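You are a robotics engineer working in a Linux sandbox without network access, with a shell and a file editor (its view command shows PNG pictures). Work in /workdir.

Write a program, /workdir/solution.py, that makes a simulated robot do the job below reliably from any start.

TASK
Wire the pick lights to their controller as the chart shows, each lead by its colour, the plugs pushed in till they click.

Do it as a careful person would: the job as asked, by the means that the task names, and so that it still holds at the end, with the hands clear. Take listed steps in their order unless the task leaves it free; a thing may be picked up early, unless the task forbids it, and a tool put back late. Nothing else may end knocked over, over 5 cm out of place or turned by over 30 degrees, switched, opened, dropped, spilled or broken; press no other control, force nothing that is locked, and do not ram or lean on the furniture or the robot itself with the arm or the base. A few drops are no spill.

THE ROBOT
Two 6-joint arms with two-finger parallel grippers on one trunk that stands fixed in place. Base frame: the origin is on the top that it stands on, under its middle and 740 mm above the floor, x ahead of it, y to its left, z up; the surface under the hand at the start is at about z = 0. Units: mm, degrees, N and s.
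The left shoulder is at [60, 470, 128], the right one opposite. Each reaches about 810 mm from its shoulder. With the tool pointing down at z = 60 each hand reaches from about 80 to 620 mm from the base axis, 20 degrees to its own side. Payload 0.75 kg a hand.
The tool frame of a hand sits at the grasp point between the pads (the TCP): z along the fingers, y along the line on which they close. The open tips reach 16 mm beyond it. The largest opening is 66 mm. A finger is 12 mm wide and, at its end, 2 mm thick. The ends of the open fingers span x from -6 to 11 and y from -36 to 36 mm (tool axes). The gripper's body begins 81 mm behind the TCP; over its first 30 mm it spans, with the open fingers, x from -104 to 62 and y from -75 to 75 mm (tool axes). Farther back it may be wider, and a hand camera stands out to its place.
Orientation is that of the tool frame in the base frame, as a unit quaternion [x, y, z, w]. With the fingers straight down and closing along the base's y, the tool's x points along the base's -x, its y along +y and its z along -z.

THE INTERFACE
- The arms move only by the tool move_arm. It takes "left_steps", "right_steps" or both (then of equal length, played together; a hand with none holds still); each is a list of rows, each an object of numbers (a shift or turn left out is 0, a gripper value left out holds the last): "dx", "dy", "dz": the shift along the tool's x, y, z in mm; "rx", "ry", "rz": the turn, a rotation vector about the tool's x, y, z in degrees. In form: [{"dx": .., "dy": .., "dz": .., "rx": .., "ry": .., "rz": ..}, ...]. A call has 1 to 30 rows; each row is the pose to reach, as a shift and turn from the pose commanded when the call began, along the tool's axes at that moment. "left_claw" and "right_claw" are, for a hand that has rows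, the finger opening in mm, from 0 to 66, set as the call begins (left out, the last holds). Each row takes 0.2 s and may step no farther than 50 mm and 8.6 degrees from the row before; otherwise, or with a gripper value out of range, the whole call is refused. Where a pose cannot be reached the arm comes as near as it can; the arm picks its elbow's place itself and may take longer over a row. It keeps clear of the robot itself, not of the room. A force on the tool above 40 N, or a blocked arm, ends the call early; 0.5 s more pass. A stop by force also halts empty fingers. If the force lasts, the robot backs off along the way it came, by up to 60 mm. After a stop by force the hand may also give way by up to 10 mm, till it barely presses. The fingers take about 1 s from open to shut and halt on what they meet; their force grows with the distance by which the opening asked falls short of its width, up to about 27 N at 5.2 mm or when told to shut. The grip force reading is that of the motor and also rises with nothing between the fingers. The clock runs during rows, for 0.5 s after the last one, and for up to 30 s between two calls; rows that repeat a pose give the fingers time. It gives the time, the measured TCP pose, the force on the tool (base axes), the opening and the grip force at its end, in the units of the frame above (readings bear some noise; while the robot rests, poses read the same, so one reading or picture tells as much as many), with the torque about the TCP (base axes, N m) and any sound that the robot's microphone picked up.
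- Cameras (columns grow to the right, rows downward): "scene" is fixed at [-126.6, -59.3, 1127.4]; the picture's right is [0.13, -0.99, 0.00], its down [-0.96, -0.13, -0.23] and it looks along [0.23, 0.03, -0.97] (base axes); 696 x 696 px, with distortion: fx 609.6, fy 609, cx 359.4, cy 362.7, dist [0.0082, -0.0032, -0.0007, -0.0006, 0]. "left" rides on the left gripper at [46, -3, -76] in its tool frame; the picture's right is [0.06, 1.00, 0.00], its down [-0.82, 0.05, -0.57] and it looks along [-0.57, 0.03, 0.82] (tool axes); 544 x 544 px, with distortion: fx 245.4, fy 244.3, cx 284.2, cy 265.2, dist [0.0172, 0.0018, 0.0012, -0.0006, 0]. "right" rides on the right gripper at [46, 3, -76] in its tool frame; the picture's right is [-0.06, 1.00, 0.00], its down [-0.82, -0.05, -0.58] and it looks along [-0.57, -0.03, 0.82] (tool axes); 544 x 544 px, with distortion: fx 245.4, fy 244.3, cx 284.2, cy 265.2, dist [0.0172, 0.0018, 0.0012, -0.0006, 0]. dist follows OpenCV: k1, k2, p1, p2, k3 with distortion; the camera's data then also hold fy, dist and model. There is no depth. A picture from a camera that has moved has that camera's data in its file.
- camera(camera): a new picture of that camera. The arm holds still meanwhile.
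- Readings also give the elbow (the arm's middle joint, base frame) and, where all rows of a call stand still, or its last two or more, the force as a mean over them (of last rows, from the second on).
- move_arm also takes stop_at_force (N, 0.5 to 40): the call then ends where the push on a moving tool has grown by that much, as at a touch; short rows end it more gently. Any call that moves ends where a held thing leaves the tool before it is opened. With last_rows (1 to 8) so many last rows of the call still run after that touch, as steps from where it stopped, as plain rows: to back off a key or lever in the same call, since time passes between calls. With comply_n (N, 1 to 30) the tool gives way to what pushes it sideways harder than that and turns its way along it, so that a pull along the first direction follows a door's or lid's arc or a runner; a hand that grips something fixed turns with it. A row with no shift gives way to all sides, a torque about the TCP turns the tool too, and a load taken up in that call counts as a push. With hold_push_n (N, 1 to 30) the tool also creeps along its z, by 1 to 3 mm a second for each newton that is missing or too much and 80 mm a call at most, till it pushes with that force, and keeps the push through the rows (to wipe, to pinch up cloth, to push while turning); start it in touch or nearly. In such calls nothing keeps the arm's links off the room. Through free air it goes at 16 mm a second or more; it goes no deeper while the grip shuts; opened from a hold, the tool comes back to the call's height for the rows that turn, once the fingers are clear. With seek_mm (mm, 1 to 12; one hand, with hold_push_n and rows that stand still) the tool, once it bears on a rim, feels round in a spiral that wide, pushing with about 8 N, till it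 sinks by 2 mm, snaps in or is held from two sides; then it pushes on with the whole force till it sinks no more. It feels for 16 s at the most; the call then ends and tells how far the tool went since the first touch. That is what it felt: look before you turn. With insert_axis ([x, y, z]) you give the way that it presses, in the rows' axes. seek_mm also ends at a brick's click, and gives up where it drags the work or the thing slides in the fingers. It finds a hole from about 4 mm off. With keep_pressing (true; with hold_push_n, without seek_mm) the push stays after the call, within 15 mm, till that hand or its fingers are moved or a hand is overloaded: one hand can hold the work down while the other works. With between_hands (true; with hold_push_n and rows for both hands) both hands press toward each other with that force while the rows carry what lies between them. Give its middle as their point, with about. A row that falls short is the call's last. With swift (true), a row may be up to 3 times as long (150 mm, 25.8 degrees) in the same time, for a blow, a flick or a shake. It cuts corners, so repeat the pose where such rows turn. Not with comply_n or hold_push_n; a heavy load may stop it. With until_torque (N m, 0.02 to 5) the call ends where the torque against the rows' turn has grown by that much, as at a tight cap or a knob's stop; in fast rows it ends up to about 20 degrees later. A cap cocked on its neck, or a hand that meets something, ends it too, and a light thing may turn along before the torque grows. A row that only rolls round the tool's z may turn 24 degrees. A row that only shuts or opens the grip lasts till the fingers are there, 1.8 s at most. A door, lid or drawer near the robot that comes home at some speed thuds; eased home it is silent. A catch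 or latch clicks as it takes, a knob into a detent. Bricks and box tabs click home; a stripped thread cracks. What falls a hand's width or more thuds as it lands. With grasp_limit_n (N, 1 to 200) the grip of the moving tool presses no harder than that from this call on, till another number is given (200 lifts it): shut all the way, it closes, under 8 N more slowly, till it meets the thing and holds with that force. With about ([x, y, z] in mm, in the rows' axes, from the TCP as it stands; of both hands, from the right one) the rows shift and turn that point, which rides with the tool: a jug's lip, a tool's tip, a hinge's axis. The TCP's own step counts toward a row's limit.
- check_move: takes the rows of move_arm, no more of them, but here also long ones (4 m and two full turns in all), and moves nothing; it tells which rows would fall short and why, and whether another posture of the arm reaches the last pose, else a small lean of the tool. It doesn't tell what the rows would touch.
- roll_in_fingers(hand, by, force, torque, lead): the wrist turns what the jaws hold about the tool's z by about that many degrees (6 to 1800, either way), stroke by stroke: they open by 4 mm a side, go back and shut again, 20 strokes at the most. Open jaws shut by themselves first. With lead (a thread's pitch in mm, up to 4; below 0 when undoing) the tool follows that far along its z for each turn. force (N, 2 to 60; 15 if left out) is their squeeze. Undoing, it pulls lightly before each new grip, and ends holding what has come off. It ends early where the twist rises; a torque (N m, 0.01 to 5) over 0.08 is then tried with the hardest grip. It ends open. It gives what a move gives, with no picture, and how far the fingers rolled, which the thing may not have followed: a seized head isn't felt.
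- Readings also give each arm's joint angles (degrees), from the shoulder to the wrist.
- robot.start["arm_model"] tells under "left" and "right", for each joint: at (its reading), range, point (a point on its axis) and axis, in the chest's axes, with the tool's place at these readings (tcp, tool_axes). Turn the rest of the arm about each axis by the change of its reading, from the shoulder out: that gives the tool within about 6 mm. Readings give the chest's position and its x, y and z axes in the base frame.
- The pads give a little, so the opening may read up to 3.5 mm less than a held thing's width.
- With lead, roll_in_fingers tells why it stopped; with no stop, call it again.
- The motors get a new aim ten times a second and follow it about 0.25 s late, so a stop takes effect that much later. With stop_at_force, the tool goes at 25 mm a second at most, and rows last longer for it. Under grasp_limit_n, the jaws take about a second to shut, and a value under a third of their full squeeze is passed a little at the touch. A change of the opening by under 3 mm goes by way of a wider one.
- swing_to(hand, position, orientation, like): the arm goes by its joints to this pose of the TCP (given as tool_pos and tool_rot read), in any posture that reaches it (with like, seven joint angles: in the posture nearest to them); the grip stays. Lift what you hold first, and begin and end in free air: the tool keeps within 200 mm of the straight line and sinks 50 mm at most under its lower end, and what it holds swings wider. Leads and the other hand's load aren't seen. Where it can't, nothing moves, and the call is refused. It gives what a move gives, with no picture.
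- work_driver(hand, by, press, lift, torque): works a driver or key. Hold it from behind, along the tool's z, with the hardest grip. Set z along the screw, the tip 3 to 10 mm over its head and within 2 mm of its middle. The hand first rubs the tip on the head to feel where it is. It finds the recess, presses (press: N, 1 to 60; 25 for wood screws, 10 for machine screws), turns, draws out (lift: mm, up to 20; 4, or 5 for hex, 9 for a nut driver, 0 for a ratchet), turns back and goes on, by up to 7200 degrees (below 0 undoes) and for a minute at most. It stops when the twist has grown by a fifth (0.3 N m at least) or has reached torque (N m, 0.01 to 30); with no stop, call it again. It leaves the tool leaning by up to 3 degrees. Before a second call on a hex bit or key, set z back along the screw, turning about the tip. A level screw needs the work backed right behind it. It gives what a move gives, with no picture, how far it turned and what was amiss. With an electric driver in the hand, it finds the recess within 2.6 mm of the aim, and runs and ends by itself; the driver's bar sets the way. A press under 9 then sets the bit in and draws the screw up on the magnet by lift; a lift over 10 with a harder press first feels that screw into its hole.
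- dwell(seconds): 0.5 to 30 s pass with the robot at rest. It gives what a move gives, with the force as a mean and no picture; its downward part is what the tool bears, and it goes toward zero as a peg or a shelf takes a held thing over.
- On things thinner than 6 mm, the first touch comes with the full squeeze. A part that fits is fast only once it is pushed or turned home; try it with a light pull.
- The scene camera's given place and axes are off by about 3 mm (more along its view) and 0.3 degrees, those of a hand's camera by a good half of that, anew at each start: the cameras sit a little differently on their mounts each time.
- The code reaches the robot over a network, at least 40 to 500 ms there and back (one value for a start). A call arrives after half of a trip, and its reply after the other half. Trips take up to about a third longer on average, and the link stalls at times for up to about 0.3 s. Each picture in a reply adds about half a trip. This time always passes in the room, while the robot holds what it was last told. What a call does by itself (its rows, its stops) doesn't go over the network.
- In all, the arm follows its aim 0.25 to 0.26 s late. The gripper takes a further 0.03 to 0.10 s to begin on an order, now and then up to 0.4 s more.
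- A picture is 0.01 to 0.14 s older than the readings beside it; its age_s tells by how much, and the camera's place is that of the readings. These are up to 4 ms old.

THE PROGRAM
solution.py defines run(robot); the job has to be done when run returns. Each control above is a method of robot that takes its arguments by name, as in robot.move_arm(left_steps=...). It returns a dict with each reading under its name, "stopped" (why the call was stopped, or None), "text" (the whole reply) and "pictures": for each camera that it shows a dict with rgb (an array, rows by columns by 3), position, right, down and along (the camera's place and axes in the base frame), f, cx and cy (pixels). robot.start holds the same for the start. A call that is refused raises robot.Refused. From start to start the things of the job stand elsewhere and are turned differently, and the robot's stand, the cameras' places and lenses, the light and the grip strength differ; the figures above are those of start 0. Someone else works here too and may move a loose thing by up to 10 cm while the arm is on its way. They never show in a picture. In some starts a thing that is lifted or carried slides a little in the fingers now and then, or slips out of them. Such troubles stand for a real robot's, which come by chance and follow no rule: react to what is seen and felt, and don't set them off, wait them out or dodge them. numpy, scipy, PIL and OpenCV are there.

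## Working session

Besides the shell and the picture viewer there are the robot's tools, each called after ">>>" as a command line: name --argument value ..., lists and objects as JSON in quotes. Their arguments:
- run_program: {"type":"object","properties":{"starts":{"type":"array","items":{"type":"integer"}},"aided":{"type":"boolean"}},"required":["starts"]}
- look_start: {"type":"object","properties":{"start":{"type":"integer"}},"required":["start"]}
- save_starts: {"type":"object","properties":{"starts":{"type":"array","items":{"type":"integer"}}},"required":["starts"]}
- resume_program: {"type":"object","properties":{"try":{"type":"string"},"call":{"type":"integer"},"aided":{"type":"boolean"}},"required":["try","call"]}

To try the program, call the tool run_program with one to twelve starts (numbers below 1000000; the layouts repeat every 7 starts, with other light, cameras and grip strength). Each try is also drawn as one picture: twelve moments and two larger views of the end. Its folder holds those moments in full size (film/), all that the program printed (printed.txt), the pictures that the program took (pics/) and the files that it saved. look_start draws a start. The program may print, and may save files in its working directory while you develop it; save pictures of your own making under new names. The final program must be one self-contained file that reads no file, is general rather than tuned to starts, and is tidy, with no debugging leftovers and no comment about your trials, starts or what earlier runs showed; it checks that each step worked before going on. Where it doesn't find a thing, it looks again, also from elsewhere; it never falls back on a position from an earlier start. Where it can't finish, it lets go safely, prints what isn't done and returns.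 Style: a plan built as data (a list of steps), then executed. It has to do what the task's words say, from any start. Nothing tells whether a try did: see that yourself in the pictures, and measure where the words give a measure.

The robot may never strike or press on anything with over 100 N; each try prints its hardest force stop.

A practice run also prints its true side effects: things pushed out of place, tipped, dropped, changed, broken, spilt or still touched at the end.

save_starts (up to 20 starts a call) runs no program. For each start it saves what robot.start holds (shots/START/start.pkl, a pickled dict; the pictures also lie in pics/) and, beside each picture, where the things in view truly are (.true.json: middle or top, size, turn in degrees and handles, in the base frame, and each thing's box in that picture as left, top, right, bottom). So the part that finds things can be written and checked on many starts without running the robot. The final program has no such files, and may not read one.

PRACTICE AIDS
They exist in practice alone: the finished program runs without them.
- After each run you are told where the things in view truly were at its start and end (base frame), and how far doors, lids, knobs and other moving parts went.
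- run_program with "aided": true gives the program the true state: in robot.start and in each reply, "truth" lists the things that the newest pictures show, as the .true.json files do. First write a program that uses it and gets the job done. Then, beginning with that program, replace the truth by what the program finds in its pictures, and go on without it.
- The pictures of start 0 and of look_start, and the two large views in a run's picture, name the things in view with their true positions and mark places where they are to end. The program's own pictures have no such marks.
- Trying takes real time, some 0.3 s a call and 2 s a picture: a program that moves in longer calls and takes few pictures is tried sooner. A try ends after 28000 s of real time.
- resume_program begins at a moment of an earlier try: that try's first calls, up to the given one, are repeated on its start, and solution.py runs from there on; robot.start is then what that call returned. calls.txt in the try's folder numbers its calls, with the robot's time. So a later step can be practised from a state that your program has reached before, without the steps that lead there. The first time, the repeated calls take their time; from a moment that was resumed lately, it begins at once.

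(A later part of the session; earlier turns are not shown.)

```bash
cd /workdir/src; cat c_plug.py d_arm.py
```

```text
# ---------------------------------------------------------------- plugs

# A plug's frame lies in the middle of its coloured body; x points to the nose, z to the side with the tab.
BODY, BODY_ROUNDING = np.array([13.85, 7.9, 6.5]), 1.8
NOSE, BOOT, BOOT_RADII = 13.0, 10.0, (4.8, 3.35)
TIP = BODY[0] + NOSE


def plug_outline(plug, eye):
    """Edge rows of the outline that a plug's body and boot show to an eye."""
    eye, core, rows = apply(inv(plug), eye), BODY - BODY_ROUNDING, []
    for axis, count in ((0, 12), (1, 7), (2, 4)):
        along, others = np.eye(3)[axis], [i for i in range(3) if i != axis]
        for signs in itertools.product((-1, 1), repeat=2):
            corner = np.zeros(3)
            corner[others] = signs
            out = unit(np.cross(along, corner * core - eye))
            out *= np.sign(out @ corner)
            if (out * corner >= 0).all():
                rows += [np.r_[(corner + t * along) * core + BODY_ROUNDING * out, out, along]
                         for t in np.linspace(-0.92, 0.92, count)]
    for sign, t in itertools.product((-1, 1), np.linspace(0.35, 0.95, 5)):
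        out = sign * unit(np.cross((1, 0, 0), eye))
        rows.append(np.r_[(-BODY[0] - BOOT * t, 0, 0) + out * np.interp(t, (0, 1), BOOT_RADII), out, 1, 0, 0])
    return placed(plug, np.array(rows))


def plug_patch(view, plug, margin):
    """A mask of the pixels that a plug covers."""
    corners = np.array(list(itertools.product((-1, 1), repeat=3))) * (BODY + margin)
    boot = corners * (1, 0.55, 0.6) - (BOOT, 0, 0)
    patch = np.zeros(view.gray.shape, np.uint8)
    for points in (apply(plug, corners), apply(plug, boot)):
        if (view.local(points)[:, 2] > 20).all():
            cv2.fillConvexPoly(patch, cv2.convexHull(view.project(points).round().astype(np.int32)), 1)
    return patch


def trace_plug(view, colour, plug, reach):
    """Where the picture has the edge of that colour, across each point of the plug's outline."""
    edges = plug_outline(plug, view.pose[:3, 3])
    pixels, normals = view.normals(edges)
    offsets = np.arange(-reach - 2.5, reach + 2.6, 0.5)
    line = (pixels[:, None] + normals[:, None] * offsets[:, None]).clip(-9, 9999)
    inside, light = sample(view.mask(colour), line, cv2.INTER_LINEAR), sample(view.light, line)
    strength = np.linalg.norm(light[:, 6:-4] - light[:, 4:-6], axis=2)
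    offset, _, good = peaks(strength, inside[:, :-10] - inside[:, 10:] > 0.6, offsets[5:-5])
    good &= (pixels.min(1) > 5) & (pixels.max(1) < min(view.gray.shape) - 6)
    return edges[good, :3], (pixels + normals * offset[:, None])[good], normals[good], len(edges)


Fit = namedtuple("Fit", "pose share spread")


def fit_plug(views, colour, guess, spread):
    """Fits a plug's pose to its outlines; spread says how sure the guess is, along its own axes."""
    plug, prior = guess, np.diag(np.array(spread, float) ** -2)
    for reach in (16, 12, 8, 6, 4, 3, 2, 2):
        traces = [trace_plug(view, colour, plug, reach) for view in views]
        errors, slopes = zip(*(view.misfit(*trace[:3]) for view, trace in zip(views, traces)))
        error, slope = np.concatenate(errors), np.vstack(slopes) @ own_twists(plug)
        away, rest = difference(inv(guess) @ plug, np.eye(4)), error
        for _ in range(3):
            weights = 1 / (1 + (rest / (0.25 * reach)) ** 2) / 0.4 ** 2
            information = slope.T * weights @ slope + prior
            change = -np.linalg.solve(information, slope.T * weights @ error + prior @ away)
            rest = error + slope @ change
        plug = plug @ pose(change[:3], change[3:])
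    share = (np.abs(rest) < 0.7).sum() / sum(trace[3] for trace in traces)
    return Fit(plug, share, np.sqrt(np.diag(np.linalg.inv(information))))


# ---------------------------------------------------------------- moving an arm

# Friction holds each joint back by about this much from where it is told to go.
JOINT_LAG = np.array([0.2, 0.6, 0.47, 0.2, 0.25, 0.22])
JOINT_STIFFNESS = np.array([1.05, 15, 12, 1.05, 2.1, 0.14])  # N m for each degree
ELBOW_ROOM = {"left": 180, "right": 72}  # how far an elbow may swing out sideways; on the right is a wall
LEAST_BEND = 35  # of an elbow
WRIST = 197  # how far the wrist lies behind the grasp point
ROW_KEYS = ("dx", "dy", "dz", "rx", "ry", "rz")


class Trouble(Exception):
    """A step did not work."""


def hand_pose(place, heading=0.0, lean=0.0, roll=0.0):
    """The tool pointing down, its camera facing along the heading and its fingers leaning that way."""
    return flat(*place, heading) @ pose(turn=(roll, 0, 0)) @ pose(turn=(0, 180 - lean, 0))


def hand_heading(tool):
    return np.degrees(np.arctan2(-tool[0, 1], tool[1, 1]))


def between(first, last, share):
    """A pose between two poses of a hand; its heading turns by way of straight ahead, never of straight back."""
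    headings = hand_heading(first), hand_heading(last)
    first, last = (moved(tool, np.r_[np.zeros(5), -heading]) for tool, heading in zip((first, last), headings))
    tool = moved(first, share * difference(last, first))
    return moved(tool, np.r_[np.zeros(5), np.interp(share, (0, 1), headings)])


def raised(tool, height):
    return pose((0, 0, max(0, height - tool[2, 3]))) @ tool


class Arm:
    """Moves one arm in true poses, making up for its joint offsets and its friction."""

    def __init__(self, robot, hand, chain):
        self.robot, self.hand, self.chain = robot, hand, chain
        self.side = 1 if hand == "left" else -1
        self.calibration = None
        self.clicked = False
        self.read(robot.start)
        self.lead = np.zeros(6)  # the commanded joint angles less the ones that are read

    def read(self, reply):
        value = lambda name: np.array(reply[f"{self.hand}_{name}"], float)
        self.reading = frame(value("tool_pos"), Rotation.from_quat(value("tool_rot")))
        self.angles = value("joint angles")[JOINTS]
        refined = self.chain.solve(self.reading, self.angles) if self.angles[2] > 20 else None
        self.angles = self.angles if refined is None else refined
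        self.gap = float(value("finger_gap"))
        self.force = value("wrist_force")  #DBG
        self.clicked |= any(sound in str(reply.get("heard")) for sound in ("snap", "click"))
        self.reply = reply  #DBG

    @property
    def offsets(self):
        return self.calibration.offsets(self.hand) if self.calibration else np.zeros(6)

    @property
    def tool(self):
        return self.chain.forward(self.angles + self.offsets)[0]

    def cramped(self, angles):
        return self.side * (self.chain.elbow(angles) - self.chain.points[0])[1] > ELBOW_ROOM[self.hand]

    def reaches(self, target):
        """Whether the arm takes this pose with its elbow bent and every joint well within its range."""
        x, y, _ = apply(target, (0, 0, -WRIST)) - self.chain.points[0]
        swing = np.degrees(np.arctan2(y, x))
        seed = np.array([-self.side * swing, 10, 100, 0, 65, -self.side * (swing - hand_heading(target))])
        angles = self.chain.solve(target, seed)
        return (angles is not None and np.abs(angles - seed).max() < 80 and not self.cramped(angles)
                and angles[2] > LEAST_BEND and (np.abs(angles - self.chain.limits.T) > 8).all()
                and (self.chain.limits[:, 0] < angles).all() and (angles < self.chain.limits[:, 1]).all())

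    def posture(self, target, angles):
        """Joint angles for the target, the tool leaning away from the shoulder where the elbow needs that."""
        axis = unit(np.cross((0, 0, 1), target[:3, 3] - self.chain.points[0]))
        for tilt in range(40):
            angles = self.chain.solve(moved(target, np.r_[0, 0, 0, tilt * axis]), angles)
            if angles is None:
                break
            if not self.cramped(angles):
                return angles
        raise Trouble(f"the {self.hand} arm cannot reach {target[:3, 3].round()}")

    def go(self, *targets, step=30.0, claw=None, hold=0):
        """Moves in straight lines through the given poses."""
        here, angles, offsets = self.tool, self.angles, self.offsets
        turned, lead, commands = angles, self.lead, []
        for target in targets:
            change = difference(target, here)
            count = int(np.ceil(max(1e-3, np.linalg.norm(change[:3]) / step, np.linalg.norm(change[3:]) / 7)))
            for i in range(1, count + 1):
                angles = self.posture(moved(here, change * i / count), angles + offsets) - offsets
                moving = np.abs(angles - turned) > 0.04
                lead = np.where(moving, np.sign(angles - turned) * JOINT_LAG, lead)
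                turned = np.where(moving, angles, turned)
                commands.append(angles + lead)
            here = target
        began = self.angles
        self.send(commands + commands[-1:] * hold, claw)
        travel = np.abs(self.angles - began)
        self.lead = np.where(travel > 5, lead, np.where(travel > 0.12, (self.lead + lead) / 2, self.lead))
        note(self, here)  #DBG
        if np.linalg.norm(self.tool[:3, 3] - here[:3, 3]) > 14:
            self.lead = lead
            raise Trouble(f"the {self.hand} hand did not get to {here[:3, 3].round()}")

    def press(self, target, line, force):
        """Goes toward the target with the joints' springs wound up so as to push along the x axis of `line`."""
        angles = self.posture(target, self.angles + self.offsets)
        point, way = line[:3, 3], line[:3, 0]
        onward = self.posture(pose(4 * np.sign(force) * way) @ target, angles) - angles
        torques = np.degrees(self.chain.forward(angles)[1].T @ np.r_[way, np.cross(point, way)]) * force / 1000
        start = self.angles + self.lead
        end = angles - self.offsets + np.clip(onward / 0.1, -1, 1) * JOINT_LAG + torques / JOINT_STIFFNESS
        self.send([start + (end - start) * share for share in (0.35, 0.7, 1)], None)
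        note(self, target, force)  #DBG

    def bend(self):
        """Draws in an arm that is stretched out; the hand keeps its height and its tilt."""
        missing = LEAST_BEND - self.angles[2]
        if missing > 0:
            angles = self.angles + (missing + 10) * np.array([0, -0.55, 1, 0, -0.45, 0])
            tool = self.chain.forward(angles)[0]
            self.read(self.robot.swing_to(hand=self.hand, position=tool[:3, 3].tolist(),
                                          orientation=Rotation.from_matrix(tool[:3, :3]).as_quat().tolist(),
                                          like=np.insert(angles, 2, 0).tolist()))
            self.lead = np.clip(angles - self.angles, -1, 1)
            note(self, tool)  #DBG
            if self.angles[2] < LEAST_BEND:
                raise Trouble(f"the {self.hand} arm is still stretched out")

    def grip(self, opening):
        """Moves the fingers alone."""
        self.send([self.angles + self.lead] * 6, opening)
        note(self, self.tool)  #DBG

    def send(self, commands, claw):
        """Plays joint commands as rows, in as few calls as the limits allow."""
        start, steps = self.angles + self.lead, []
        for before, after in zip([start] + commands, commands):
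            change = difference(self.chain.forward(after)[0], self.chain.forward(before)[0])
            count = int(max(np.linalg.norm(change[:3]) / 45, np.linalg.norm(change[3:]) / 8)) + 1
            steps += [before + (after - before) * i / count for i in range(1, count + 1)]
        for first in range(0, len(steps), 30):
            origin = inv(self.chain.forward(start)[0])
            rows = [origin @ self.chain.forward(angles)[0] for angles in steps[first:first + 30]]
            call = {self.hand + "_steps": [dict(zip(ROW_KEYS, map(float, np.r_[row[:3, 3], turn_of(row)]))) for row in rows]}
            if claw is not None:
                call[self.hand + "_claw"] = float(claw)
            reply = self.robot.move_arm(**call)
            self.read(reply)
            start = steps[first + len(rows) - 1]
            self.lead = start - self.angles
            if "out of reach" in reply["text"] and np.abs(self.lead).max() > 1:
                self.lead = np.zeros(6)
                start = self.angles
            if reply["stopped"]:
                self.lead = np.zeros(6)
                note(self, self.tool)  #DBG
                raise Trouble(reply["stopped"])

    def look(self):
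        view = View(self.robot.camera(camera=self.hand)["pictures"][self.hand])
        view.hand, view.angles, view.gap = self.hand, self.angles, self.gap
        view.mount = inv(self.reading) @ view.read_pose
        hide_fingers(view, self.reading, self.gap)
        if self.calibration:
            self.calibration.place(view)
        keep(view)  #DBG
        return view
```

```bash
cd /workdir/src; cat e_table.py f_grasp.py
```

```text
# ---------------------------------------------------------------- the chart and the leads on the table

LEADS = ("green", "red", "blue", "yellow")
CHART_HEIGHT = 170.0


def read_chart(view, buttons):
    """The two ports of each lead. The chart behind the rail draws the boxes as they stand, and each lead
    as a coloured U from one box to the next; the port at either end of the row stays empty."""
    places = {}
    for colour in LEADS:
        pixels = np.argwhere(view.mask(colour) * view.free)[:, ::-1]
        points = view.at_height(pixels, CHART_HEIGHT)[:, :2] - buttons[CONTROLLER] if len(pixels) else pixels
        points = points[(np.abs(points - (230, 0)) < (200, 400)).all(1)]
        if len(points) < 8:
            return None
        places[colour] = np.median(points, 0)
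    order = sorted(LEADS, key=lambda colour: -places[colour][1])
    steps = np.abs(np.diff([places[colour] for colour in order], axis=0))
    if steps[:, 0].max() < 70 and 35 < steps[:, 1].min() and steps[:, 1].max() < 170:
        return {colour: (2 * i + 1, 2 * i + 2) for i, colour in enumerate(order)}
    return None


class Table:
    """What the hand cameras last saw of the leads, as a map from above for each colour."""
    CELL = 1.5
    X, Y = np.arange(-130, 250, CELL), np.arange(-480, 480, CELL)
    HEADINGS = np.arange(-170, 181, 10.0)

    def __init__(self):
        x, y = np.meshgrid(self.X, self.Y, indexing="ij")
        self.points = np.dstack([x, y, np.full(x.shape, BODY[2])])
        self.maps = {colour: np.zeros(x.shape, np.float32) for colour in LEADS}
        self.patterns = [self.pattern(heading) for heading in self.HEADINGS]

    def pattern(self, heading):
        """Weights that add up to 1 on a plug: colour on its body and boot, none beside it or at its nose."""
        x, y = np.meshgrid(*2 * [np.arange(-25, 26) * self.CELL], indexing="ij")
        along, across, _ = np.moveaxis(apply(flat(0, 0, 0, -heading), np.dstack([x, y, 0 * x])), -1, 0)
        zones = [(0.7, -13, 13, 0, 7), (0.3, -34, -15, 0, 2.5), (-0.4, -12, 12, 14, 18), (-0.4, 20, 32, 0, 7)]
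        weights = np.zeros(x.shape, np.float32)
        for weight, back, front, inner, outer in zones:
            zone = (back <= along) & (along <= front) & (inner <= np.abs(across)) & (np.abs(across) <= outer)
            weights += weight * zone / zone.sum()
        return weights

    def update(self, view, seated):
        """Takes in a picture; the plugs that sit in their ports hide the table behind them."""
        free = view.free.copy()
        for plug in seated:
            free[plug_patch(view, plug, 4) > 0] = 0
        pixels = view.project(self.points).clip(-9, 9999)
        rays = unit(self.points - view.pose[:3, 3])
        seen = (sample(free, pixels, cv2.INTER_NEAREST) > 0) & (rays[..., 2] < -0.66) & (rays @ view.pose[:3, 2] > 0.4)
        for colour in LEADS:
            self.maps[colour][seen] = sample(view.mask(colour), pixels, cv2.INTER_LINEAR)[seen]

    @contextlib.contextmanager
    def changing(self, colour):
        """Forgets a lead's place once it has been handled."""
        try:
            yield
        finally:
            self.maps[colour][:] = 0

    def plugs(self, colour, most, level):
        """The poses of the loose plugs of that colour, from left to right."""
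        scores = np.array([cv2.filter2D(self.maps[colour], -1, pattern, borderType=cv2.BORDER_CONSTANT)
                           for pattern in self.patterns])
        best, found = scores.max(0), []
        while len(found) < most and best.max() > 0.58:
            i, j = np.unravel_index(best.argmax(), best.shape)
            found.append(flat(self.X[i], self.Y[j], level + BODY[2], self.HEADINGS[scores[:, i, j].argmax()]))
            say("      plug", colour, show(found[-1])[[0, 1, 5]], "%.2f" % best.max())  #DBG
            best[(np.abs(apply(inv(found[-1]), self.points)[..., :2]) < (26, 15)).all(2)] = 0
        return sorted(found, key=lambda plug: -plug[1, 3])

    def room(self, colour, plug):
        """A function that tells how far places lie from every lead, but for this plug and its end of the cable."""
        taken = sum(self.maps[other] for other in LEADS if other != colour)
        taken = taken + self.maps[colour] * (np.linalg.norm(self.points - apply(plug, (-35, 0, 0)), axis=2) > 60)
        distance = self.CELL * cv2.distanceTransform((taken < 0.3).astype(np.uint8), cv2.DIST_L2, 5).clip(0, 999)
        cells = lambda points: (points[..., 1::-1] - (self.Y[0], self.X[0])) / self.CELL
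        return lambda points: sample(distance, cells(points), cv2.INTER_NEAREST)


# ---------------------------------------------------------------- ways to hold a plug

FINGER_TIP = np.array([4.0, 0, 16])  # the middle of the fingers' ends, in the tool's frame


class Grasp(namedtuple("Grasp", "hand turn lean roll back opening rise", defaults=(0, 15, 0, 5, 30, 1))):
    """The fingertips pinch a plug's sides `back` behind its middle and end `rise` above its underside."""

    def tool(self, plug):
        tilt = hand_pose((0, 0, 0), heading_of(plug) + self.turn, self.lean, self.roll)
        corners = apply(tilt, list(itertools.product((-5.2, 5.2), (-self.opening / 2, self.opening / 2), [0])))
        tips = apply(flat(*plug[:3, 3], heading_of(plug)), (-self.back, 0, self.rise - BODY[2] - corners[:, 2].min()))
        return pose(tips) @ tilt @ pose(-FINGER_TIP)

    def carried(self, plug):
        """The tool's pose with the plug, held this way, in that place; a lifted plug lines up with the pads."""
        return self._replace(roll=0).tool(plug)

    @property
    def firm(self):
        """Whether a plug held this way can be pushed into a port."""
        return self.turn == 0 and 5 <= self.lean and abs(self.roll) <= 10 and self.rise < 3 and self.back < 12


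# Turn, lean and roll of the hand, the handiest first.
TILTS = sorted(itertools.product((0, 180), (15, 6, 25, -5, -20), (0, 10, -10, 20, -20, 30, -30)),
               key=lambda tilt: tilt[0] / 60 + abs(tilt[1] - 15) / 10 + abs(tilt[2]) / 8)
# Back, opening and rise of the fingers, the best first: the last two reach over a cable and take the boot.
PINCHES = [(5, 30, 1), (5, 23, 1), (1, 23, 1), (9, 23, 1), (5, 26, 5.5), (19, 20, 1)]


def gripper_points(opening):
    fingers = [(x, opening / 2 + thick * side, z) for side in (0, 1) for z, thick, ends in
               ((16, 2, (-1.3, 9.2)), (-15, 11, (-13, 21)), (-47, 20, (-24, 32))) for x in ends]
    body = [(x, y * side, z) for side in (0, 0.5, 1) for z in (-72, -111)
            for x, y in ((-104, 30), (-32, 75), (32, 75), (72, 22))]
    points = np.array(fingers + body)
    return np.vstack([points, points * (1, -1, 1)])


def mast_clearance(tool, opening):
    points = apply(tool, gripper_points(opening))
    return (np.linalg.norm(points[:, :2], axis=1) - np.interp(points[:, 2], (60, 70, 110, 130), (52, 38, 38, 25))).min()


def base_clearance(tool, opening, shoulder):
    return np.linalg.norm((apply(tool, gripper_points(opening)) - shoulder)[:, :2], axis=1).min() - 92


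def rail_clearance(tool, opening, rail):
    """How far the hand keeps from the boxes and from the chart behind them."""
    x, _, z = apply(inv(rail) @ tool, gripper_points(opening)).T
    return min(np.maximum(-x, z - 88).min(), np.maximum(80 - x, z - 265).min())


def free_pinch(view, plug, grasp, failed):
    """The grasp with its fingers set where no other lead lies under them or between them and the plug."""
    taken = np.max([view.mask(colour) for colour in LEADS], 0) * (1 - plug_patch(view, plug, 1.2))

    def cost(rank):
        back, opening, rise = PINCHES[rank]
        inner = 9 if back < BODY[0] else 5.5
        spots = [(x - back, side * y, 2.5 - BODY[2]) for x in range(-7, 8) for side in (-1, 1)
                 for y in np.arange(inner, opening / 2 + 3.5)]
        covered = sample(taken, view.project(apply(flat(*plug[:3, 3], heading_of(plug)), spots))[None]).sum()
        tried = sum(other[-3:] == PINCHES[rank] for other in failed)
        return rank + 6 * tried + (min(covered, 4) + covered / 15 if rise > 3 else min(covered, 20))

    back, opening, rise = PINCHES[min(range(len(PINCHES)) if abs(grasp.roll) <= 10 else range(1, 4), key=cost)]
    return grasp._replace(back=back, opening=opening, rise=rise)
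```

```bash
cd /workdir/src; cat g_job.py
```

```text
# ---------------------------------------------------------------- the job

Step = namedtuple("Step", "what action arguments tries")
TROUBLES = (Trouble, np.linalg.LinAlgError, cv2.error)

TRAVEL_HEIGHT, CARRY_HEIGHT = 115.0, 72.0
CROSSING = 110.0  # how far a hand may go past the mast
SLACK = 230.0  # a plug that is taken farther than this from its lead's other plug drags that one along
LOOP_DEPTH = 165.0  # a wired lead lies within this distance of the boxes
SEATED_DEPTH = 10.8  # a latched plug's nose is seen at least this deep in its port
# Poses from which a hand looks at the boxes: box (from its own end of the rail), place, heading, lean, roll.
RAIL_LOOKS = [(0, (-70, 0, 100), 0, 8, 0), (0, (-60, -55, 70), 25, 22, 12), (1, (-75, 60, 70), -28, 0, 14),
              (1, (-50, 0, 58), 0, 15, 0), (2, (-75, 55, 75), -25, 20, -14), (2, (-60, 0, 60), 0, 10, 0),
              (2, (-75, -25, 70), 22, 0, 0)]
# Places from which a hand looks at the table, with its leans there.
TABLE_LOOKS = [((135, 175, 205), (12, -15)), ((165, 60, 190), (10, -20)), ((170, 320, 205), (5, -20, -40))]
# Where a plug's tip is aimed, from the middle of its port, try by try.
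AIMS = [(0, 0), (0, 0), (0, 0), (0, 1.3), (1.3, 0), (0, -1.3), (-1.3, 0), (0, 0)]


class Job:
    """The steps of the job. Each returns whether its aim is reached, or raises Trouble."""

    def __init__(self, robot):
        self.robot = robot
        self.arms = {hand: Arm(robot, hand, Chain(robot.start, hand)) for hand in HANDS}
        self.out = set(HANDS)  # the hands that are not parked
        self.table = Table()
        self.wiring = self.calibration = None
        self.held = None  # colour and grasp of the plug in a hand
        self.entered = {}  # the ports that hold a plug, with its colour
        self.latched, self.home = set(), set()  # those where it has latched; those where it was then seen fully in
        self.failed = []  # the grasps that have missed since the last one that held

    # ------------------------------------------------------------ moving about

    def travel(self, arm, target, height=TRAVEL_HEIGHT, claw=None):
        """Goes up, across in front of the mast, and down to the target."""
        for hand in self.out - {arm.hand}:
            self.park(hand)
        self.out.add(arm.hand)
        first, last = raised(arm.tool, height), raised(target, height)
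        way = [between(first, last, share) for share in np.linspace(0, 1, 7)[1:-1]]
        for tool in way:
            while mast_clearance(tool, arm.gap) < 25 and tool[0, 3] < 185:
                tool[0, 3] += 5
            while base_clearance(tool, arm.gap, arm.chain.points[0]) < 8 and tool[2, 3] < 190:
                tool[1, 3] -= 5 * arm.side
        arm.go(first, *way, last, target, step=40, claw=claw)

    def park(self, hand):
        arm = self.arms[hand]
        if hand in self.out:
            others, self.out = self.out - {hand}, set()
            try:
                arm.bend()
                self.travel(arm, hand_pose((250, 430 * arm.side, 225)))
            finally:
                self.out |= others
            self.out.discard(hand)
        return True

    def usable(self, hand, tool, opening):
        arm = self.arms[hand]
        return (arm.side * tool[1, 3] > -CROSSING and mast_clearance(tool, opening) > 4
                and base_clearance(tool, opening, arm.chain.points[0]) > 2
                and rail_clearance(tool, opening, self.calibration.rail()) > 2 and arm.reaches(tool))

    # ------------------------------------------------------------ looking

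    def overviews(self):
        """Pictures of the rail and the chart: from the scene camera, then from the hands."""
        yield View(self.robot.camera(camera="scene")["pictures"]["scene"])
        for arm, lean in itertools.product(self.arms.values(), (8, 22)):
            self.travel(arm, hand_pose((250, 170 * arm.side, 370), 0, lean, -20 * arm.side), claw=66)
            yield arm.look()

    def find_chart_and_rail(self):
        buttons = None
        for view in self.overviews():
            buttons = find_buttons(view) if buttons is None else buttons
            self.wiring = None if buttons is None else read_chart(view, buttons)
            if self.wiring:
                self.calibration = Calibration({hand: arm.chain for hand, arm in self.arms.items()}, buttons)
                for arm in self.arms.values():
                    arm.calibration = self.calibration
                say(self.wiring, self.calibration.values[24:])  #DBG
                return True
        return False

    def measure_box(self, arm, count, place, heading, lean, roll):
        box = self.calibration.box(count if arm.hand == "left" else BOXES - 1 - count)
        target = box @ hand_pose(np.multiply(place, (1, arm.side, 1)), heading * arm.side, lean, roll * arm.side)
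        self.travel(arm, target, height=CARRY_HEIGHT, claw=66)
        return self.calibration.add(arm.look(), search=True)

    def calibrate(self, hand):
        """Measures the boxes on a hand's side, and with them that arm; a look that fails is taken again."""
        arm, missed = self.arms[hand], RAIL_LOOKS
        for _ in range(2):
            missed = [look for look in missed if not self.measure_box(arm, *look)]
            say("   missed", missed)  #DBG
        say(hand, self.calibration.values[self.calibration.ARM[hand]], self.calibration.values[24:])  #DBG
        self.look_at_table(arm, *TABLE_LOOKS[0])
        return len(missed) <= 2 and len({look[0] for look in RAIL_LOOKS if look not in missed}) == 3

    def look_at_table(self, arm, place, leans):
        poses = [hand_pose(np.multiply(place, (1, arm.side, 1)), 0, lean) for lean in leans]
        self.travel(arm, poses[0], claw=66)
        for index, target in enumerate(poses):
            if index:
                arm.go(target)
            self.table.update(arm.look(), [self.seat(port) for port in self.entered])
        keepmap(self.table)  #DBG

    def loose_plugs(self, colour):
        return self.table.plugs(colour, self.loose_count(colour), self.calibration.rail()[2, 3])

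    def loose_count(self, colour):
        return 2 - list(self.entered.values()).count(colour)

    def find_plugs(self, colour):
        """Looks for a lead's loose plugs from one place after another, till all of them are seen."""
        plugs = self.loose_plugs(colour)
        for (place, leans), hand in itertools.product(TABLE_LOOKS, sorted(HANDS, key=lambda hand: hand not in self.out)):
            if len(plugs) < self.loose_count(colour):
                self.look_at_table(self.arms[hand], place, leans)
                plugs = self.loose_plugs(colour)
        if not plugs:
            raise Trouble(f"no loose {colour} plug is in sight")
        return plugs

    def seat(self, port, depth=NOSE):
        """The pose of a plug whose nose is so deep in a port."""
        return self.calibration.port(port) @ pose((depth - TIP, 0, 0))

    def check_port(self, arm, colour, port):
        """Looks at a port and notes its state; returns how deep its plug is in, or None if it has none."""
        self.travel(arm, pose((-14, 0, 24)) @ Grasp(arm.hand).tool(self.seat(port)), height=CARRY_HEIGHT, claw=40)
        view = arm.look()
        fit = max((fit_plug([view], colour, self.seat(port, depth), (4, 1, 1, 3, 4, 3)) for depth in (NOSE, 6)),
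                  key=lambda fit: fit.share)
        depth, *aside = apply(inv(self.calibration.port(port)) @ fit.pose, (TIP, 0, 0))
        say("   in port", port, np.r_[depth, aside], "%.2f" % fit.share, "latched" if port in self.latched else "")  #DBG
        self.home.discard(port)
        if fit.share < 0.3 or depth < 1.5 or np.abs(aside).max() > 4:
            self.entered.pop(port, None)
            self.latched.discard(port)
            return None
        self.entered[port] = colour
        if port in self.latched and depth > SEATED_DEPTH:
            self.home.add(port)
        return depth

    # ------------------------------------------------------------ choosing

    def grasps(self, plug, port=None):
        """The grasps that can take this plug, the handiest first; with a port, those that can also plug it in."""
        places = [plug] + ([] if port is None else [self.seat(port)])
        stretch = lambda hand: max(np.linalg.norm(place[:3, 3] - self.arms[hand].chain.points[0]) for place in places)
        for tilt, hand in itertools.product(TILTS, sorted(HANDS, key=stretch)):
            grasp = Grasp(hand, *tilt)
            if (sum(other[:4] == grasp[:4] for other in self.failed) < 2 and (port is None or self.serves(grasp, port))
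                    and self.usable(hand, grasp.tool(plug), grasp.opening)):
                yield grasp

    def handy(self, plug):
        return any(abs(grasp.roll) <= 10 for grasp in self.grasps(plug))

    def serves(self, grasp, port):
        return grasp.firm and self.usable(grasp.hand, grasp.carried(self.seat(port)), 2 * BODY[1])

    def in_loop(self, colour, places, margin=0):
        """Which of the places lie where the lead of that colour will lie once it is wired."""
        left, right = (apply(inv(self.calibration.port(port)), places) for port in self.wiring[colour])
        return (left[..., 0] > -LOOP_DEPTH - margin) & (left[..., 1] < 20 + margin) & (right[..., 1] > -20 - margin)

    def spot(self, colour, plug, grasp, near, port=None, avoid=(), heading=0):
        """A free place next to `near` where this grasp can lay the plug down: within reach of its lead's
        other end, outside the loops of the leads to avoid, and such that it can then go into the port."""
        grid = np.array(list(itertools.product(range(10, 171, 10), range(-400, 401, 10), range(-60, 61, 20))), float)
        places, turns = np.c_[grid[:, :2], np.full(len(grid), self.calibration.rail()[2, 3] + BODY[2])], grid[:, 2]
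        ways = np.c_[np.cos(np.radians(turns)), np.sin(np.radians(turns)), 0 * turns]
        room = self.table.room(colour, plug)(places[:, None] + ways[:, None] * np.arange(-24, 25, 6)[:, None]).min(1)
        cost = np.linalg.norm(places - near, axis=1) + np.abs(turns - heading) + 8 * np.maximum(0, 24 - room)
        for other in avoid:
            cost += 1000 * self.in_loop(other, places, 30)
        for other in self.wiring[colour]:
            if other in self.entered:
                cost += 1000 * (np.linalg.norm(places - self.seat(other)[:3, 3], axis=1) > SLACK)
        arm, fallback = self.arms[grasp.hand], None
        within = (arm.side * places[:, 1] > -CROSSING) & (np.linalg.norm(places, axis=1) > 110)
        for index in np.flatnonzero(within)[np.argsort(cost[within])][:400]:
            place = flat(*places[index], turns[index])
            if self.usable(grasp.hand, grasp.carried(place), 40):
                if port is None or any(self.serves(Grasp(hand), port) and all(
                        self.usable(hand, Grasp(hand).tool(place @ pose(turn=(0, 0, turn))), 60) for turn in (-25, 25))
                        for hand in HANDS):
                    return place
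                fallback = place if fallback is None else fallback
        if fallback is None:
            raise Trouble(f"there is no place for the {colour} plug")
        return fallback

    # ------------------------------------------------------------ handling a plug

    def pick(self, colour, plug, grasp):
        """Takes a plug from the table; returns the grasp as it came to be and the plug's pose in the hand."""
        arm, level = self.arms[grasp.hand], self.calibration.rail()[2, 3]
        say("  pick", colour, show(plug), grasp)  #DBG
        self.travel(arm, pose((0, 0, 42)) @ grasp.tool(plug), claw=44)
        views = [arm.look()]
        self.table.update(views[0], [self.seat(port) for port in self.entered])
        near = [seen for seen in self.loose_plugs(colour) if np.linalg.norm(difference(seen, plug)[:3]) < 25]
        fits = [fit_plug(views, colour, guess, (5, 5, 1.5, 5, 5, 12)) for guess in near + [plug]]
        fit = max(fits, key=lambda fit: fit.share)
        say("   hover", show(fit.pose), "%.2f" % fit.share)  #DBG
        if fit.share < 0.35:
            raise Trouble(f"the {colour} plug is no longer where it was seen")
        grasp = free_pinch(views[0], fit.pose, grasp, self.failed)
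        if not self.usable(grasp.hand, grasp.tool(fit.pose), grasp.opening):
            grasp = next((free_pinch(views[0], fit.pose, other, self.failed) for other in self.grasps(fit.pose)
                          if other.hand == grasp.hand), None)
            if grasp is None:
                raise Trouble(f"the {colour} plug is out of this hand's reach")
        self.failed.append(grasp)
        arm.go(grasp.tool(fit.pose @ pose((-10, 0, 14))), step=12, claw=grasp.opening, hold=1)
        views.append(arm.look())
        fit = fit_plug(views, colour, flat(*fit.pose[:2, 3], level + BODY[2], heading_of(fit.pose)), (5, 5, 1.5, 5, 5, 5))
        say("   near", show(fit.pose), "%.2f" % fit.share, grasp)  #DBG
        if fit.share < 0.35:
            raise Trouble(f"the {colour} plug has moved")
        arm.go(grasp.tool(fit.pose @ pose((0, 0, 5))), grasp.tool(fit.pose), step=4)
        arm.grip(0)
        if not (4 if grasp.back > BODY[0] else 11) < arm.gap < 17.5 + abs(grasp.roll) / 10:
            raise Trouble(f"the fingers did not close on the {colour} plug")
        self.held, self.failed = (colour, grasp), []
        in_hand = inv(arm.tool) @ fit.pose
        in_hand[1, 3] = 0
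        in_hand[:3, :3] = (inv(grasp.carried(fit.pose)) @ flat(0, 0, 0, heading_of(fit.pose)))[:3, :3]
        arm.go(pose(fit.pose[:3, :3] @ (-6, 0, 0) + (0, 0, 28)) @ arm.tool, step=12)
        return grasp, self.see_in_hand(arm, arm.look(), colour, in_hand)

    def see_in_hand(self, arm, view, colour, in_hand):
        """The held plug's pose in the tool's frame, or None where the picture does not show it well."""
        if arm.gap < 4:
            raise Trouble(f"the {colour} plug has slipped out of the fingers")
        fit = fit_plug([view], colour, view.tool @ in_hand, (4, 3, 4, 2, 8, 3))
        say("   in hand", show(inv(view.tool @ in_hand) @ fit.pose), "tips", apply(inv(fit.pose) @ view.tool, FINGER_TIP), "%.2f" % fit.share)  #DBG
        return inv(view.tool) @ fit.pose if fit.share > 0.35 else None

    def lay_down(self, place):
        _, grasp = self.held
        arm, target = self.arms[grasp.hand], grasp._replace(rise=grasp.rise + 1).carried(place)
        say("  lay down", show(place))  #DBG
        self.travel(arm, pose((0, 0, 15)) @ target, height=CARRY_HEIGHT)
        arm.go(target, step=5)
        self.release(arm)

    def release(self, arm):
        self.held = None
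        arm.grip(26)
        arm.go(pose((0, 0, 25)) @ arm.tool, step=12)

    def can_insert(self, arm, in_hand, port):
        if in_hand is None:
            return False
        back, _, height = apply(inv(in_hand), FINGER_TIP)
        return -12.5 < back < 2 and height < -0.5 and self.usable(arm.hand, self.seat(port) @ inv(in_hand), arm.gap)

    def push(self, arm, in_hand, port, forces, aim=(0, 0)):
        """Pushes the plug into its port harder and harder till it clicks; returns where its tip has come."""
        mouth = self.calibration.port(port)
        tip = lambda: apply(inv(mouth) @ arm.tool @ in_hand, (TIP, 0, 0))
        for force in forces:
            if not arm.clicked:
                depth = min(tip()[0] + 1.5, NOSE)
                arm.press(self.seat(port, depth) @ pose((0, *aim)) @ inv(in_hand), mouth, force)
                say("      tip", tip())  #DBG
        return tip()

    def holds(self, arm, port):
        """Pulls lightly at the plug in the fingers: one that has latched stays in."""
        mouth, before = self.calibration.port(port), arm.tool
        for force in (0, -1.5, -2.5, -3.5):
            arm.press(pose(1.5 * np.sign(force) * mouth[:3, 0]) @ arm.tool, mouth, force)
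            say("      pull", force, difference(arm.tool, before)[:3])  #DBG
            if difference(before, arm.tool)[:3] @ mouth[:3, 0] > 2.5:
                return False
        return True

    def push_home(self, arm, in_hand, port, forces):
        """Pushes a plug that has entered its port till it latches, and lets it go."""
        self.push(arm, in_hand, port, forces)
        latched = arm.clicked or self.holds(arm, port)
        if not latched:
            self.push(arm, in_hand, port, forces)
        if latched or arm.clicked:
            self.latched.add(port)
        arm.press(arm.tool, self.seat(port), 0)
        self.release(arm)

    def insert(self, arm, colour, in_hand, port):
        """Brings the held plug's nose into the port and pushes; returns whether it went in."""
        at = lambda depth, aim=(0, 0): self.seat(port, depth) @ pose((0, *aim)) @ inv(in_hand)
        self.travel(arm, at(-30), height=CARRY_HEIGHT)
        correction = np.zeros(2)
        for aim in AIMS:
            arm.go(at(-15, correction), step=5)
            view = arm.look()
            self.calibration.add(view)
            say("   port seen", self.calibration.sightings[-1].view is view)  #DBG
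            in_hand = self.see_in_hand(arm, view, colour, in_hand)
            if not self.can_insert(arm, in_hand, port):
                break
            arm.clicked = False
            arm.go(at(-10, aim + correction), at(1.5, aim + correction), step=3)
            touch = self.push(arm, in_hand, port, ())
            say("   touch", port, aim, correction, touch)  #DBG
            if self.push(arm, in_hand, port, (5, 7, 9), aim + correction / 2)[0] > 3:
                self.entered[port] = colour
                self.push_home(arm, in_hand, port, range(11, 22, 2))
                return True
            correction = np.clip(correction + 0.7 * (aim - touch[1:]), -3, 3)
            arm.press(pose(-4 * self.seat(port)[:3, 0]) @ arm.tool, self.seat(port), -1)
        arm.go(pose(-15 * self.seat(port)[:3, 0]) @ arm.tool, step=8)
        return False

    def shove(self, arm, port, depth):
        """Pushes home a plug that is in its port, with the fingers on its boot and against the back of its body."""
        grasp, plug = Grasp(arm.hand, lean=20, back=BODY[0] + 7, opening=22, rise=0), self.seat(port, depth)
        arm.go(grasp.tool(plug @ pose((-10, 0, 16))), step=12, claw=grasp.opening, hold=1)
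        arm.go(grasp.tool(plug), step=4)
        arm.grip(0)
        arm.clicked = False
        self.push_home(arm, inv(arm.tool) @ plug, port, range(10, 29, 3))

    def let_go(self):
        """After trouble: lays down what a hand still holds, opens it and lifts it clear."""
        for hand in list(self.out):
            arm = self.arms[hand]
            here = flat(*arm.tool[:3, 3])
            in_port = any(np.linalg.norm(difference(self.seat(port), here)[:3]) < 25 for port in self.entered)
            if self.held and self.held[1].hand == hand and arm.gap > 4 and not in_port:
                colour, grasp = self.held
                arm.go(pose((-20 * (here[0, 3] > 150), 0, 0)) @ arm.tool, step=8)
                self.lay_down(self.spot(colour, here, grasp, here[:3, 3]))
            elif here[2, 3] < TRAVEL_HEIGHT:
                self.release(arm)

    def move(self, colour, plug, near, via=None, **wishes):
        """Carries a plug to a free spot, by way of a given place if there is one."""
        grasp = next(self.grasps(plug), None)
        if grasp is None:
            self.failed = []
            raise Trouble(f"no hand can take the {colour} plug")
        grasp, _ = self.pick(colour, plug, grasp)
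        if via is not None:
            arm = self.arms[grasp.hand]
            via = flat(via[0], arm.side * np.clip(arm.side * via[1], 20 - CROSSING, 290), 0)
            self.travel(arm, raised(grasp.carried(via), CARRY_HEIGHT - 15), height=CARRY_HEIGHT - 15)
        self.lay_down(self.spot(colour, plug, grasp, near, **wishes))

    def plug_in(self, colour, plug, grasp, port):
        """Takes a plug and pushes it into the port; one that sits badly in the hand is laid down again."""
        grasp, in_hand = self.pick(colour, plug, grasp)
        arm = self.arms[grasp.hand]
        ready = grasp.firm and self.can_insert(arm, in_hand, port)
        if ready and self.insert(arm, colour, in_hand, port):
            self.check_port(arm, colour, port)
            return
        self.lay_down(self.spot(colour, plug, grasp, self.front(port), port))
        if ready:
            self.calibrate(grasp.hand)

    # ------------------------------------------------------------ the steps for a lead

    def front(self, port):
        return self.seat(port, -65)[:3, 3] * (1, 1, 0)

    def nearest_arm(self, port):
        return self.arms[HANDS[int(self.seat(port)[1, 3] < 0)]]

    def make_room(self, colour, earlier):
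        """Moves the loose plugs of other leads from where this lead is going to lie, one in each go."""
        self.look_at_table(self.nearest_arm(self.wiring[colour][0]), *TABLE_LOOKS[0])
        for other in LEADS:
            for plug in self.loose_plugs(other):
                if other != colour and self.in_loop(colour, plug[:3, 3]):
                    with self.table.changing(other):
                        self.move(other, plug, plug[:3, 3], avoid=earlier[other] + (colour,))
                    return False
        return True

    def may_go_first(self, port, other_plug, other_port):
        """Whether a port can be served while its lead's other plug still lies loose."""
        away = other_plug[:3, 3] - self.seat(port)[:3, 3]
        return (away[1] * (port - other_port) > 30 and np.linalg.norm(away) < SLACK + 80
                and (np.linalg.norm(away) > SLACK + 25 or self.handy(other_plug)))

    def advance(self, colour, ports):
        """Plugs in one of a lead's loose plugs or, where none can go in as they lie, lays one better."""
        pairs = list(zip(self.find_plugs(colour), ports))
        if sum(self.front(port)[1] - plug[1, 3] for plug, port in pairs) < 0:
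            pairs.reverse()  # the plug that goes ahead comes first
        for (plug, port), other in zip(pairs, pairs[::-1]):
            grasp = next(self.grasps(plug, port), None)
            if grasp and (len(pairs) == 1 or self.may_go_first(port, *other)):
                return self.plug_in(colour, plug, grasp, port)
        handy = [pair for pair in pairs if self.handy(pair[0])]
        if len(pairs) == 2 and len(handy) == 1:
            (plug, port), (stuck, _) = sorted(pairs, key=lambda pair: pair is not handy[0])
            side = np.sign(plug[1, 3] - stuck[1, 3])
            return self.move(colour, plug, self.front(port) + (0, 60 * side, 0),
                             via=(150, stuck[1, 3] + side * (SLACK + 85)), port=port)
        plug, port = pairs[0]
        if np.linalg.norm(self.front(port) - plug[:3, 3]) < 120 and next(self.grasps(plug, port), None):
            return self.move(colour, pairs[-1][0], self.front(pairs[-1][1]), port=pairs[-1][1])
        ahead = self.front(port)[1] - pairs[-1][0][1, 3]
        heading = 60 * np.sign(ahead) if len(pairs) == 2 and abs(ahead) > SLACK else 0
        return self.move(colour, plug, self.front(port), port=port, heading=heading)

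    def wire(self, colour):
        """One go at a lead."""
        ports = [port for port in self.wiring[colour] if port not in self.home]
        begun = [port for port in ports if port in self.entered]
        if begun:
            arm = self.nearest_arm(begun[0])
            depth = self.check_port(arm, colour, begun[0])
            if depth is not None and begun[0] not in self.home:
                self.shove(arm, begun[0], depth)
                self.check_port(arm, colour, begun[0])
        elif ports:
            with self.table.changing(colour):
                self.advance(colour, ports)
        return self.wired(colour)

    def wired(self, colour):
        return bool(self.wiring) and self.home.issuperset(self.wiring[colour])

    def inspect(self, colour):
        """Looks at both ends of a lead once more, and mends what is amiss."""
        for port in self.wiring[colour][::-1]:
            self.check_port(self.nearest_arm(port), colour, port)
        return self.wire(colour)

    def wiring_plan(self):
        """The steps for all leads. A lead is wired once no loose plug lies in its place, and a long way is
        gone late, when the leads that it crosses are fast."""
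        plugs = {colour: self.loose_plugs(colour) for colour in LEADS}
        ways = {colour: sum(abs(self.front(port)[1] - plug[1, 3]) + 2 * SLACK * (not self.handy(plug))
                            for plug, port in zip(plugs[colour], self.wiring[colour])) for colour in LEADS}
        order = min(itertools.permutations(LEADS), key=lambda order: sum(
            sum(self.in_loop(first, plug[:3, 3]) for plug in plugs[later]) + ways[first] / 400
            for first, later in itertools.combinations(order, 2)))
        earlier = {colour: order[:order.index(colour)] for colour in order}
        plan = []
        for colour in order:
            plan += [Step(f"make room for the {colour} lead", self.make_room, (colour, earlier), 6),
                     Step(f"plug in both ends of the {colour} lead", self.wire, (colour,), 14)]
        return plan + [Step(f"find the {colour} lead in its two ports", self.inspect, (colour,), 6)
                       for colour in sorted(LEADS, key=self.wiring.get, reverse=True)]


def carry_out(job, plan):
    """Runs each step till it has worked or its tries are used up; returns the steps that are not done."""
    undone = []
    for step in plan:
        say("STEP", step.what)  #DBG
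        for _ in range(step.tries):
            try:
                if step.action(*step.arguments):
                    break
            except (*TROUBLES, job.robot.Refused) as trouble:
                say("TROUBLE", repr(trouble))  #DBG
                limit(job)  #DBG
                with contextlib.suppress(*TROUBLES, job.robot.Refused):
                    job.let_go()
        else:
            undone.append(step.what)
    return undone


def run(robot):
    job = Job(robot)
    parking = [Step(f"park the {hand} hand", job.park, (hand,), 3) for hand in HANDS]
    preparation = parking + [Step("find the chart and the boxes", job.find_chart_and_rail, (), 2)]
    calibration = [Step(f"measure the boxes with the {hand} hand", job.calibrate, (hand,), 3) for hand in HANDS[::-1]]
    undone = carry_out(job, preparation) or carry_out(job, calibration)
    if not undone:
        carry_out(job, job.wiring_plan())
    undone += [f"plug in both ends of the {colour} lead" for colour in LEADS if not job.wired(colour)]
    undone += carry_out(job, parking)
    for what in undone:
        print(f"Not done: {what}.")
    if not undone:
        print("All four leads are wired as the chart shows, and every plug has latched.")
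    summary(job)  #DBG
```

```bash
cd /workdir; ls; cat build.sh; cat core.py; cat vs.py; cat lg.sh; cat src/dev.py src/faults.py; ls runs | tail -30
```

```text
__pycache__
an1.py
an2.py
build.sh
cal1.py
cal10.py
cal2.py
cal3.py
cal4.py
cal5.py
cal6.py
cal7.py
cal8.py
cal9.py
camoff.pkl
cams.pkl
col1.py
core.py
dev_arm.py
exp.py
fits.pkl
kin.py
lay.py
lg.sh
mont.py
pics
plug0.py
runs
shots
solution.py
src
start0
t1.py
t10.py
t11.py
t12.py
t13.py
t2.py
t3.py
t4.py
t5.py
t6.py
t7.py
t8.py
t9.py
t_cal.py
util.py
v
vis0.py
vs.py
cd /workdir/src; cat a_geo.py b_cal.py c_plug.py d_arm.py dev.py e_table.py f_grasp.py g_job.py "$@" > ../solution.py; python3 -m py_compile ../solution.py
import glob,pickle,time,sys,json,os
from util import ld,save,sheet
exec(''.join(open('/workdir/src/'+f).read() for f in('a_geo.py','b_cal.py','c_plug.py','d_arm.py','e_table.py','f_grasp.py','g_job.py')))
np.set_printoptions(precision=1,suppress=True,linewidth=200)
def show(T): return np.r_[T[:3,3],Rotation.from_matrix(T[:3,:3]).as_euler('xyz',degrees=True)]
def things(i): return json.load(open(f'/workdir/shots/{i}/pics/000_scene.true.json'))['things']
def lv(f):
    d=pickle.load(open(f,'rb')); R=d['read_pose']
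    if 'png' in d: d['rgb']=cv2.imdecode(d.pop('png'),1)
    v=View(dict(rgb=d['rgb'],position=R[:3,3],right=R[:3,0],down=R[:3,1],along=R[:3,2],f=d['focal'][0],fy=d['focal'][1],cx=d['centre'][0],cy=d['centre'][1],dist=d['dist']))
    for k,x in d.items(): setattr(v,k,x)
    if 'mount' in d:
        P=v.pose; v.pose=v.read_pose; hide_fingers(v,v.read_pose@inv(v.mount),v.gap); v.pose=P
    return v
def pic(f):
    from PIL import Image
    d=json.load(open(f[:-4]+'.json')); d['rgb']=np.array(Image.open(f).convert('RGB')); return d
say=print
from core import *
run=sys.argv[1]; ims=[]; S=float(os.environ.get('S',0.7))
for n in sys.argv[2:]:
    if n[0]=='m': im=cv2.imread(f'runs/{run}/map{int(n[1:]):03d}.png')[...,::-1]; im=cv2.resize(im,(int(544*S),int(544*S*im.shape[0]/im.shape[1]))); im=np.vstack([im,np.zeros((int(544*S)-im.shape[0],im.shape[1],3),np.uint8)])
    else: im=cv2.resize(lv(f'runs/{run}/v{int(n):03d}.pkl').rgb[::-1,::-1],(int(544*S),)*2,interpolation=cv2.INTER_AREA if S<1 else 2)
    im=im.copy(); cv2.putText(im,n,(5,20),0,0.7,(255,255,0),2); ims.append(im)
c=min(len(ims),int(os.environ.get('C',4)))
while len(ims)%c: ims.append(ims[0]*0)
save('s',np.vstack([np.hstack(ims[i:i+c]) for i in range(0,len(ims),c)]))
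sed 's/Grasp(hand=//; s/turn=//; s/lean=//; s/roll=//; s/back=//; s/opening=//; s/rise=//; s/  */ /g; s/\[ /[/g; s/ \]/]/g; s/\. / /g; s/\.\]/]/g' | cut -c1-${1:-170}
import pickle, time, sys
np.set_printoptions(precision=1,suppress=True,linewidth=200)
OUT=open('log.txt','w'); LOG=[]; NV=[0]; LINES=[]
def say(*a):
    print(*a,file=OUT,flush=True); LINES.append(' '.join(map(str,a)))
def note(s,target,force=None):
    r=s.reply; f=sys._getframe(2); tag=f.f_code.co_name+('<'+f.f_back.f_code.co_name if f.f_code.co_name=='travel' else '')
    extra=[l for l in r['text'].split('\n') if not l.startswith(('left_','right_','chest','time_s','left joints','right joints','hardest','stops so'))]
    if len(LOG)>650: pickle.dump(LOG,open('log.pkl','wb')); raise SystemError('too long')
    LOG.append(dict(hand=s.hand,tag=tag,target=target,tool=s.tool,lead=s.lead,angles=s.angles,force=force,F=s.force,gap=s.gap,t=r['time_s'],extra=extra))
    say('%.0f'%r['time_s'],s.hand[0],tag,'' if force is None else force,target[:3,3].round(),'err',difference(s.tool,target),'F',s.force.round(),'gap',s.gap,*['!! '+e[:200] for e in extra])
def keep(v):
    d={k:getattr(v,k) for k in('pose','read_pose','focal','centre','dist','hand','angles','gap','mount','tool') if hasattr(v,k)}; d['png']=cv2.imencode('.png',v.rgb)[1]
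    pickle.dump(d,open('v%03d.pkl'%NV[0],'wb')); v.n=NV[0]; say('   view',NV[0]); NV[0]+=1
def keepmap(t):
    m=t.maps; im=np.dstack([m['blue'],m['green']*.7+m['yellow'],m['red']+m['yellow']])[::-1,::-1]
    cv2.imwrite('map%03d.png'%(NV[0]-1),(im.clip(0,1)*255).astype(np.uint8))
def show(T): return np.r_[T[:3,3],Rotation.from_matrix(T[:3,:3]).as_euler('xyz',degrees=True)]
def limit(job):
    if sum('TROUBLE' in l and 'INJECTED' not in l for l in LINES)>9: summary(job); raise SystemError('too many troubles')
def summary(job):
    pickle.dump(LOG,open('log.pkl','wb'))
    c=lambda w:sum(w in l for l in LINES)
    print('picks',c('  pick '),'touches',c('   touch'),'shoves',c(' shove ')//2,'troubles',c('TROUBLE'),'pulls',c('  pull ')//4,'views',NV[0]); [print(l[:110]) for l in LINES if 'TROUBLE' in l]




# practice only: fault injection
MODE = dict(drop=0.05, scramble=3, blind=0.7)
_run = run
def run(robot):
    rng = np.random.default_rng(int(abs(sum(robot.start['right_tool_pos']) * 1000 + sum(robot.start['left_tool_pos']) * 77)))
    if rng.random() < MODE['blind']:
        print('blind')
        old = Job.overviews
        def overviews(self):
            g = old(self); next(g); yield from g
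        Job.overviews = overviews
    old_travel = Job.travel; drops = [0]
    def travel(self, arm, target, height=TRAVEL_HEIGHT, claw=None):
        if self.held and self.held[1].hand == arm.hand and sys._getframe(1).f_code.co_name != 'let_go' and rng.random() < MODE['drop'] and drops[0] < 4 and self.faults:
            drops[0] += 1
            share = rng.uniform(0.1, 1.0)
            mid = between(raised(arm.tool, height), raised(target, height), share)
            while mast_clearance(mid, arm.gap) < 25: mid[0, 3] += 5
            old_travel(self, arm, mid, height)
            arm.grip(24); arm.grip(0)
            raise Trouble('INJECTED drop %s %s' % (self.held[0], mid[:3, 3].round()))
        return old_travel(self, arm, target, height, claw)
    Job.travel = travel; Job.faults = True
    old_plan = Job.wiring_plan
    def wiring_plan(self):
        self.faults = False
        for colour in rng.permutation(LEADS)[:MODE['scramble']]:
            colour = str(colour)
            try:
                plugs = [p for p in self.find_plugs(colour) if self.handy(p)]
                if not plugs: continue
                plug = plugs[rng.integers(len(plugs))]
                with self.table.changing(colour):
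                    grasp, _ = self.pick(colour, plug, next(self.grasps(plug)))
                    for _ in range(300):
                        place = flat(*(plug[:2, 3] + rng.uniform(-130, 130, 2)), rng.uniform(10, 50), rng.uniform(-100, 100))
                        if place[0, 3] > -30 and self.usable(grasp.hand, grasp.carried(place), 40): break
                    print('scramble', colour, show(place)[[0, 1, 2, 5]])
                    self.travel(self.arms[grasp.hand], grasp.carried(place), height=CARRY_HEIGHT)
                    self.release(self.arms[grasp.hand])
            except Trouble as t:
                print('scramble trouble', t); self.let_go()
        if MODE['scramble']:
            for hand in HANDS: self.look_at_table(self.arms[hand], *TABLE_LOOKS[0])
        self.faults = True
        return old_plan(self)
    Job.wiring_plan = wiring_plan
    _run(robot)
016_start100
016_start101
016_start102
016_start103
016_start104
016_start105
016_start106
016_start107
016_start108
016_start109
016_start110
016_start111
018_start105
018_start111
018_start113
018_start114
018_start115
018_start116
018_start117
018_start128
019_start105
020_start105
020_start111
020_start117
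020_start118
020_start119
020_start120
020_start121
020_start122
020_start123
```

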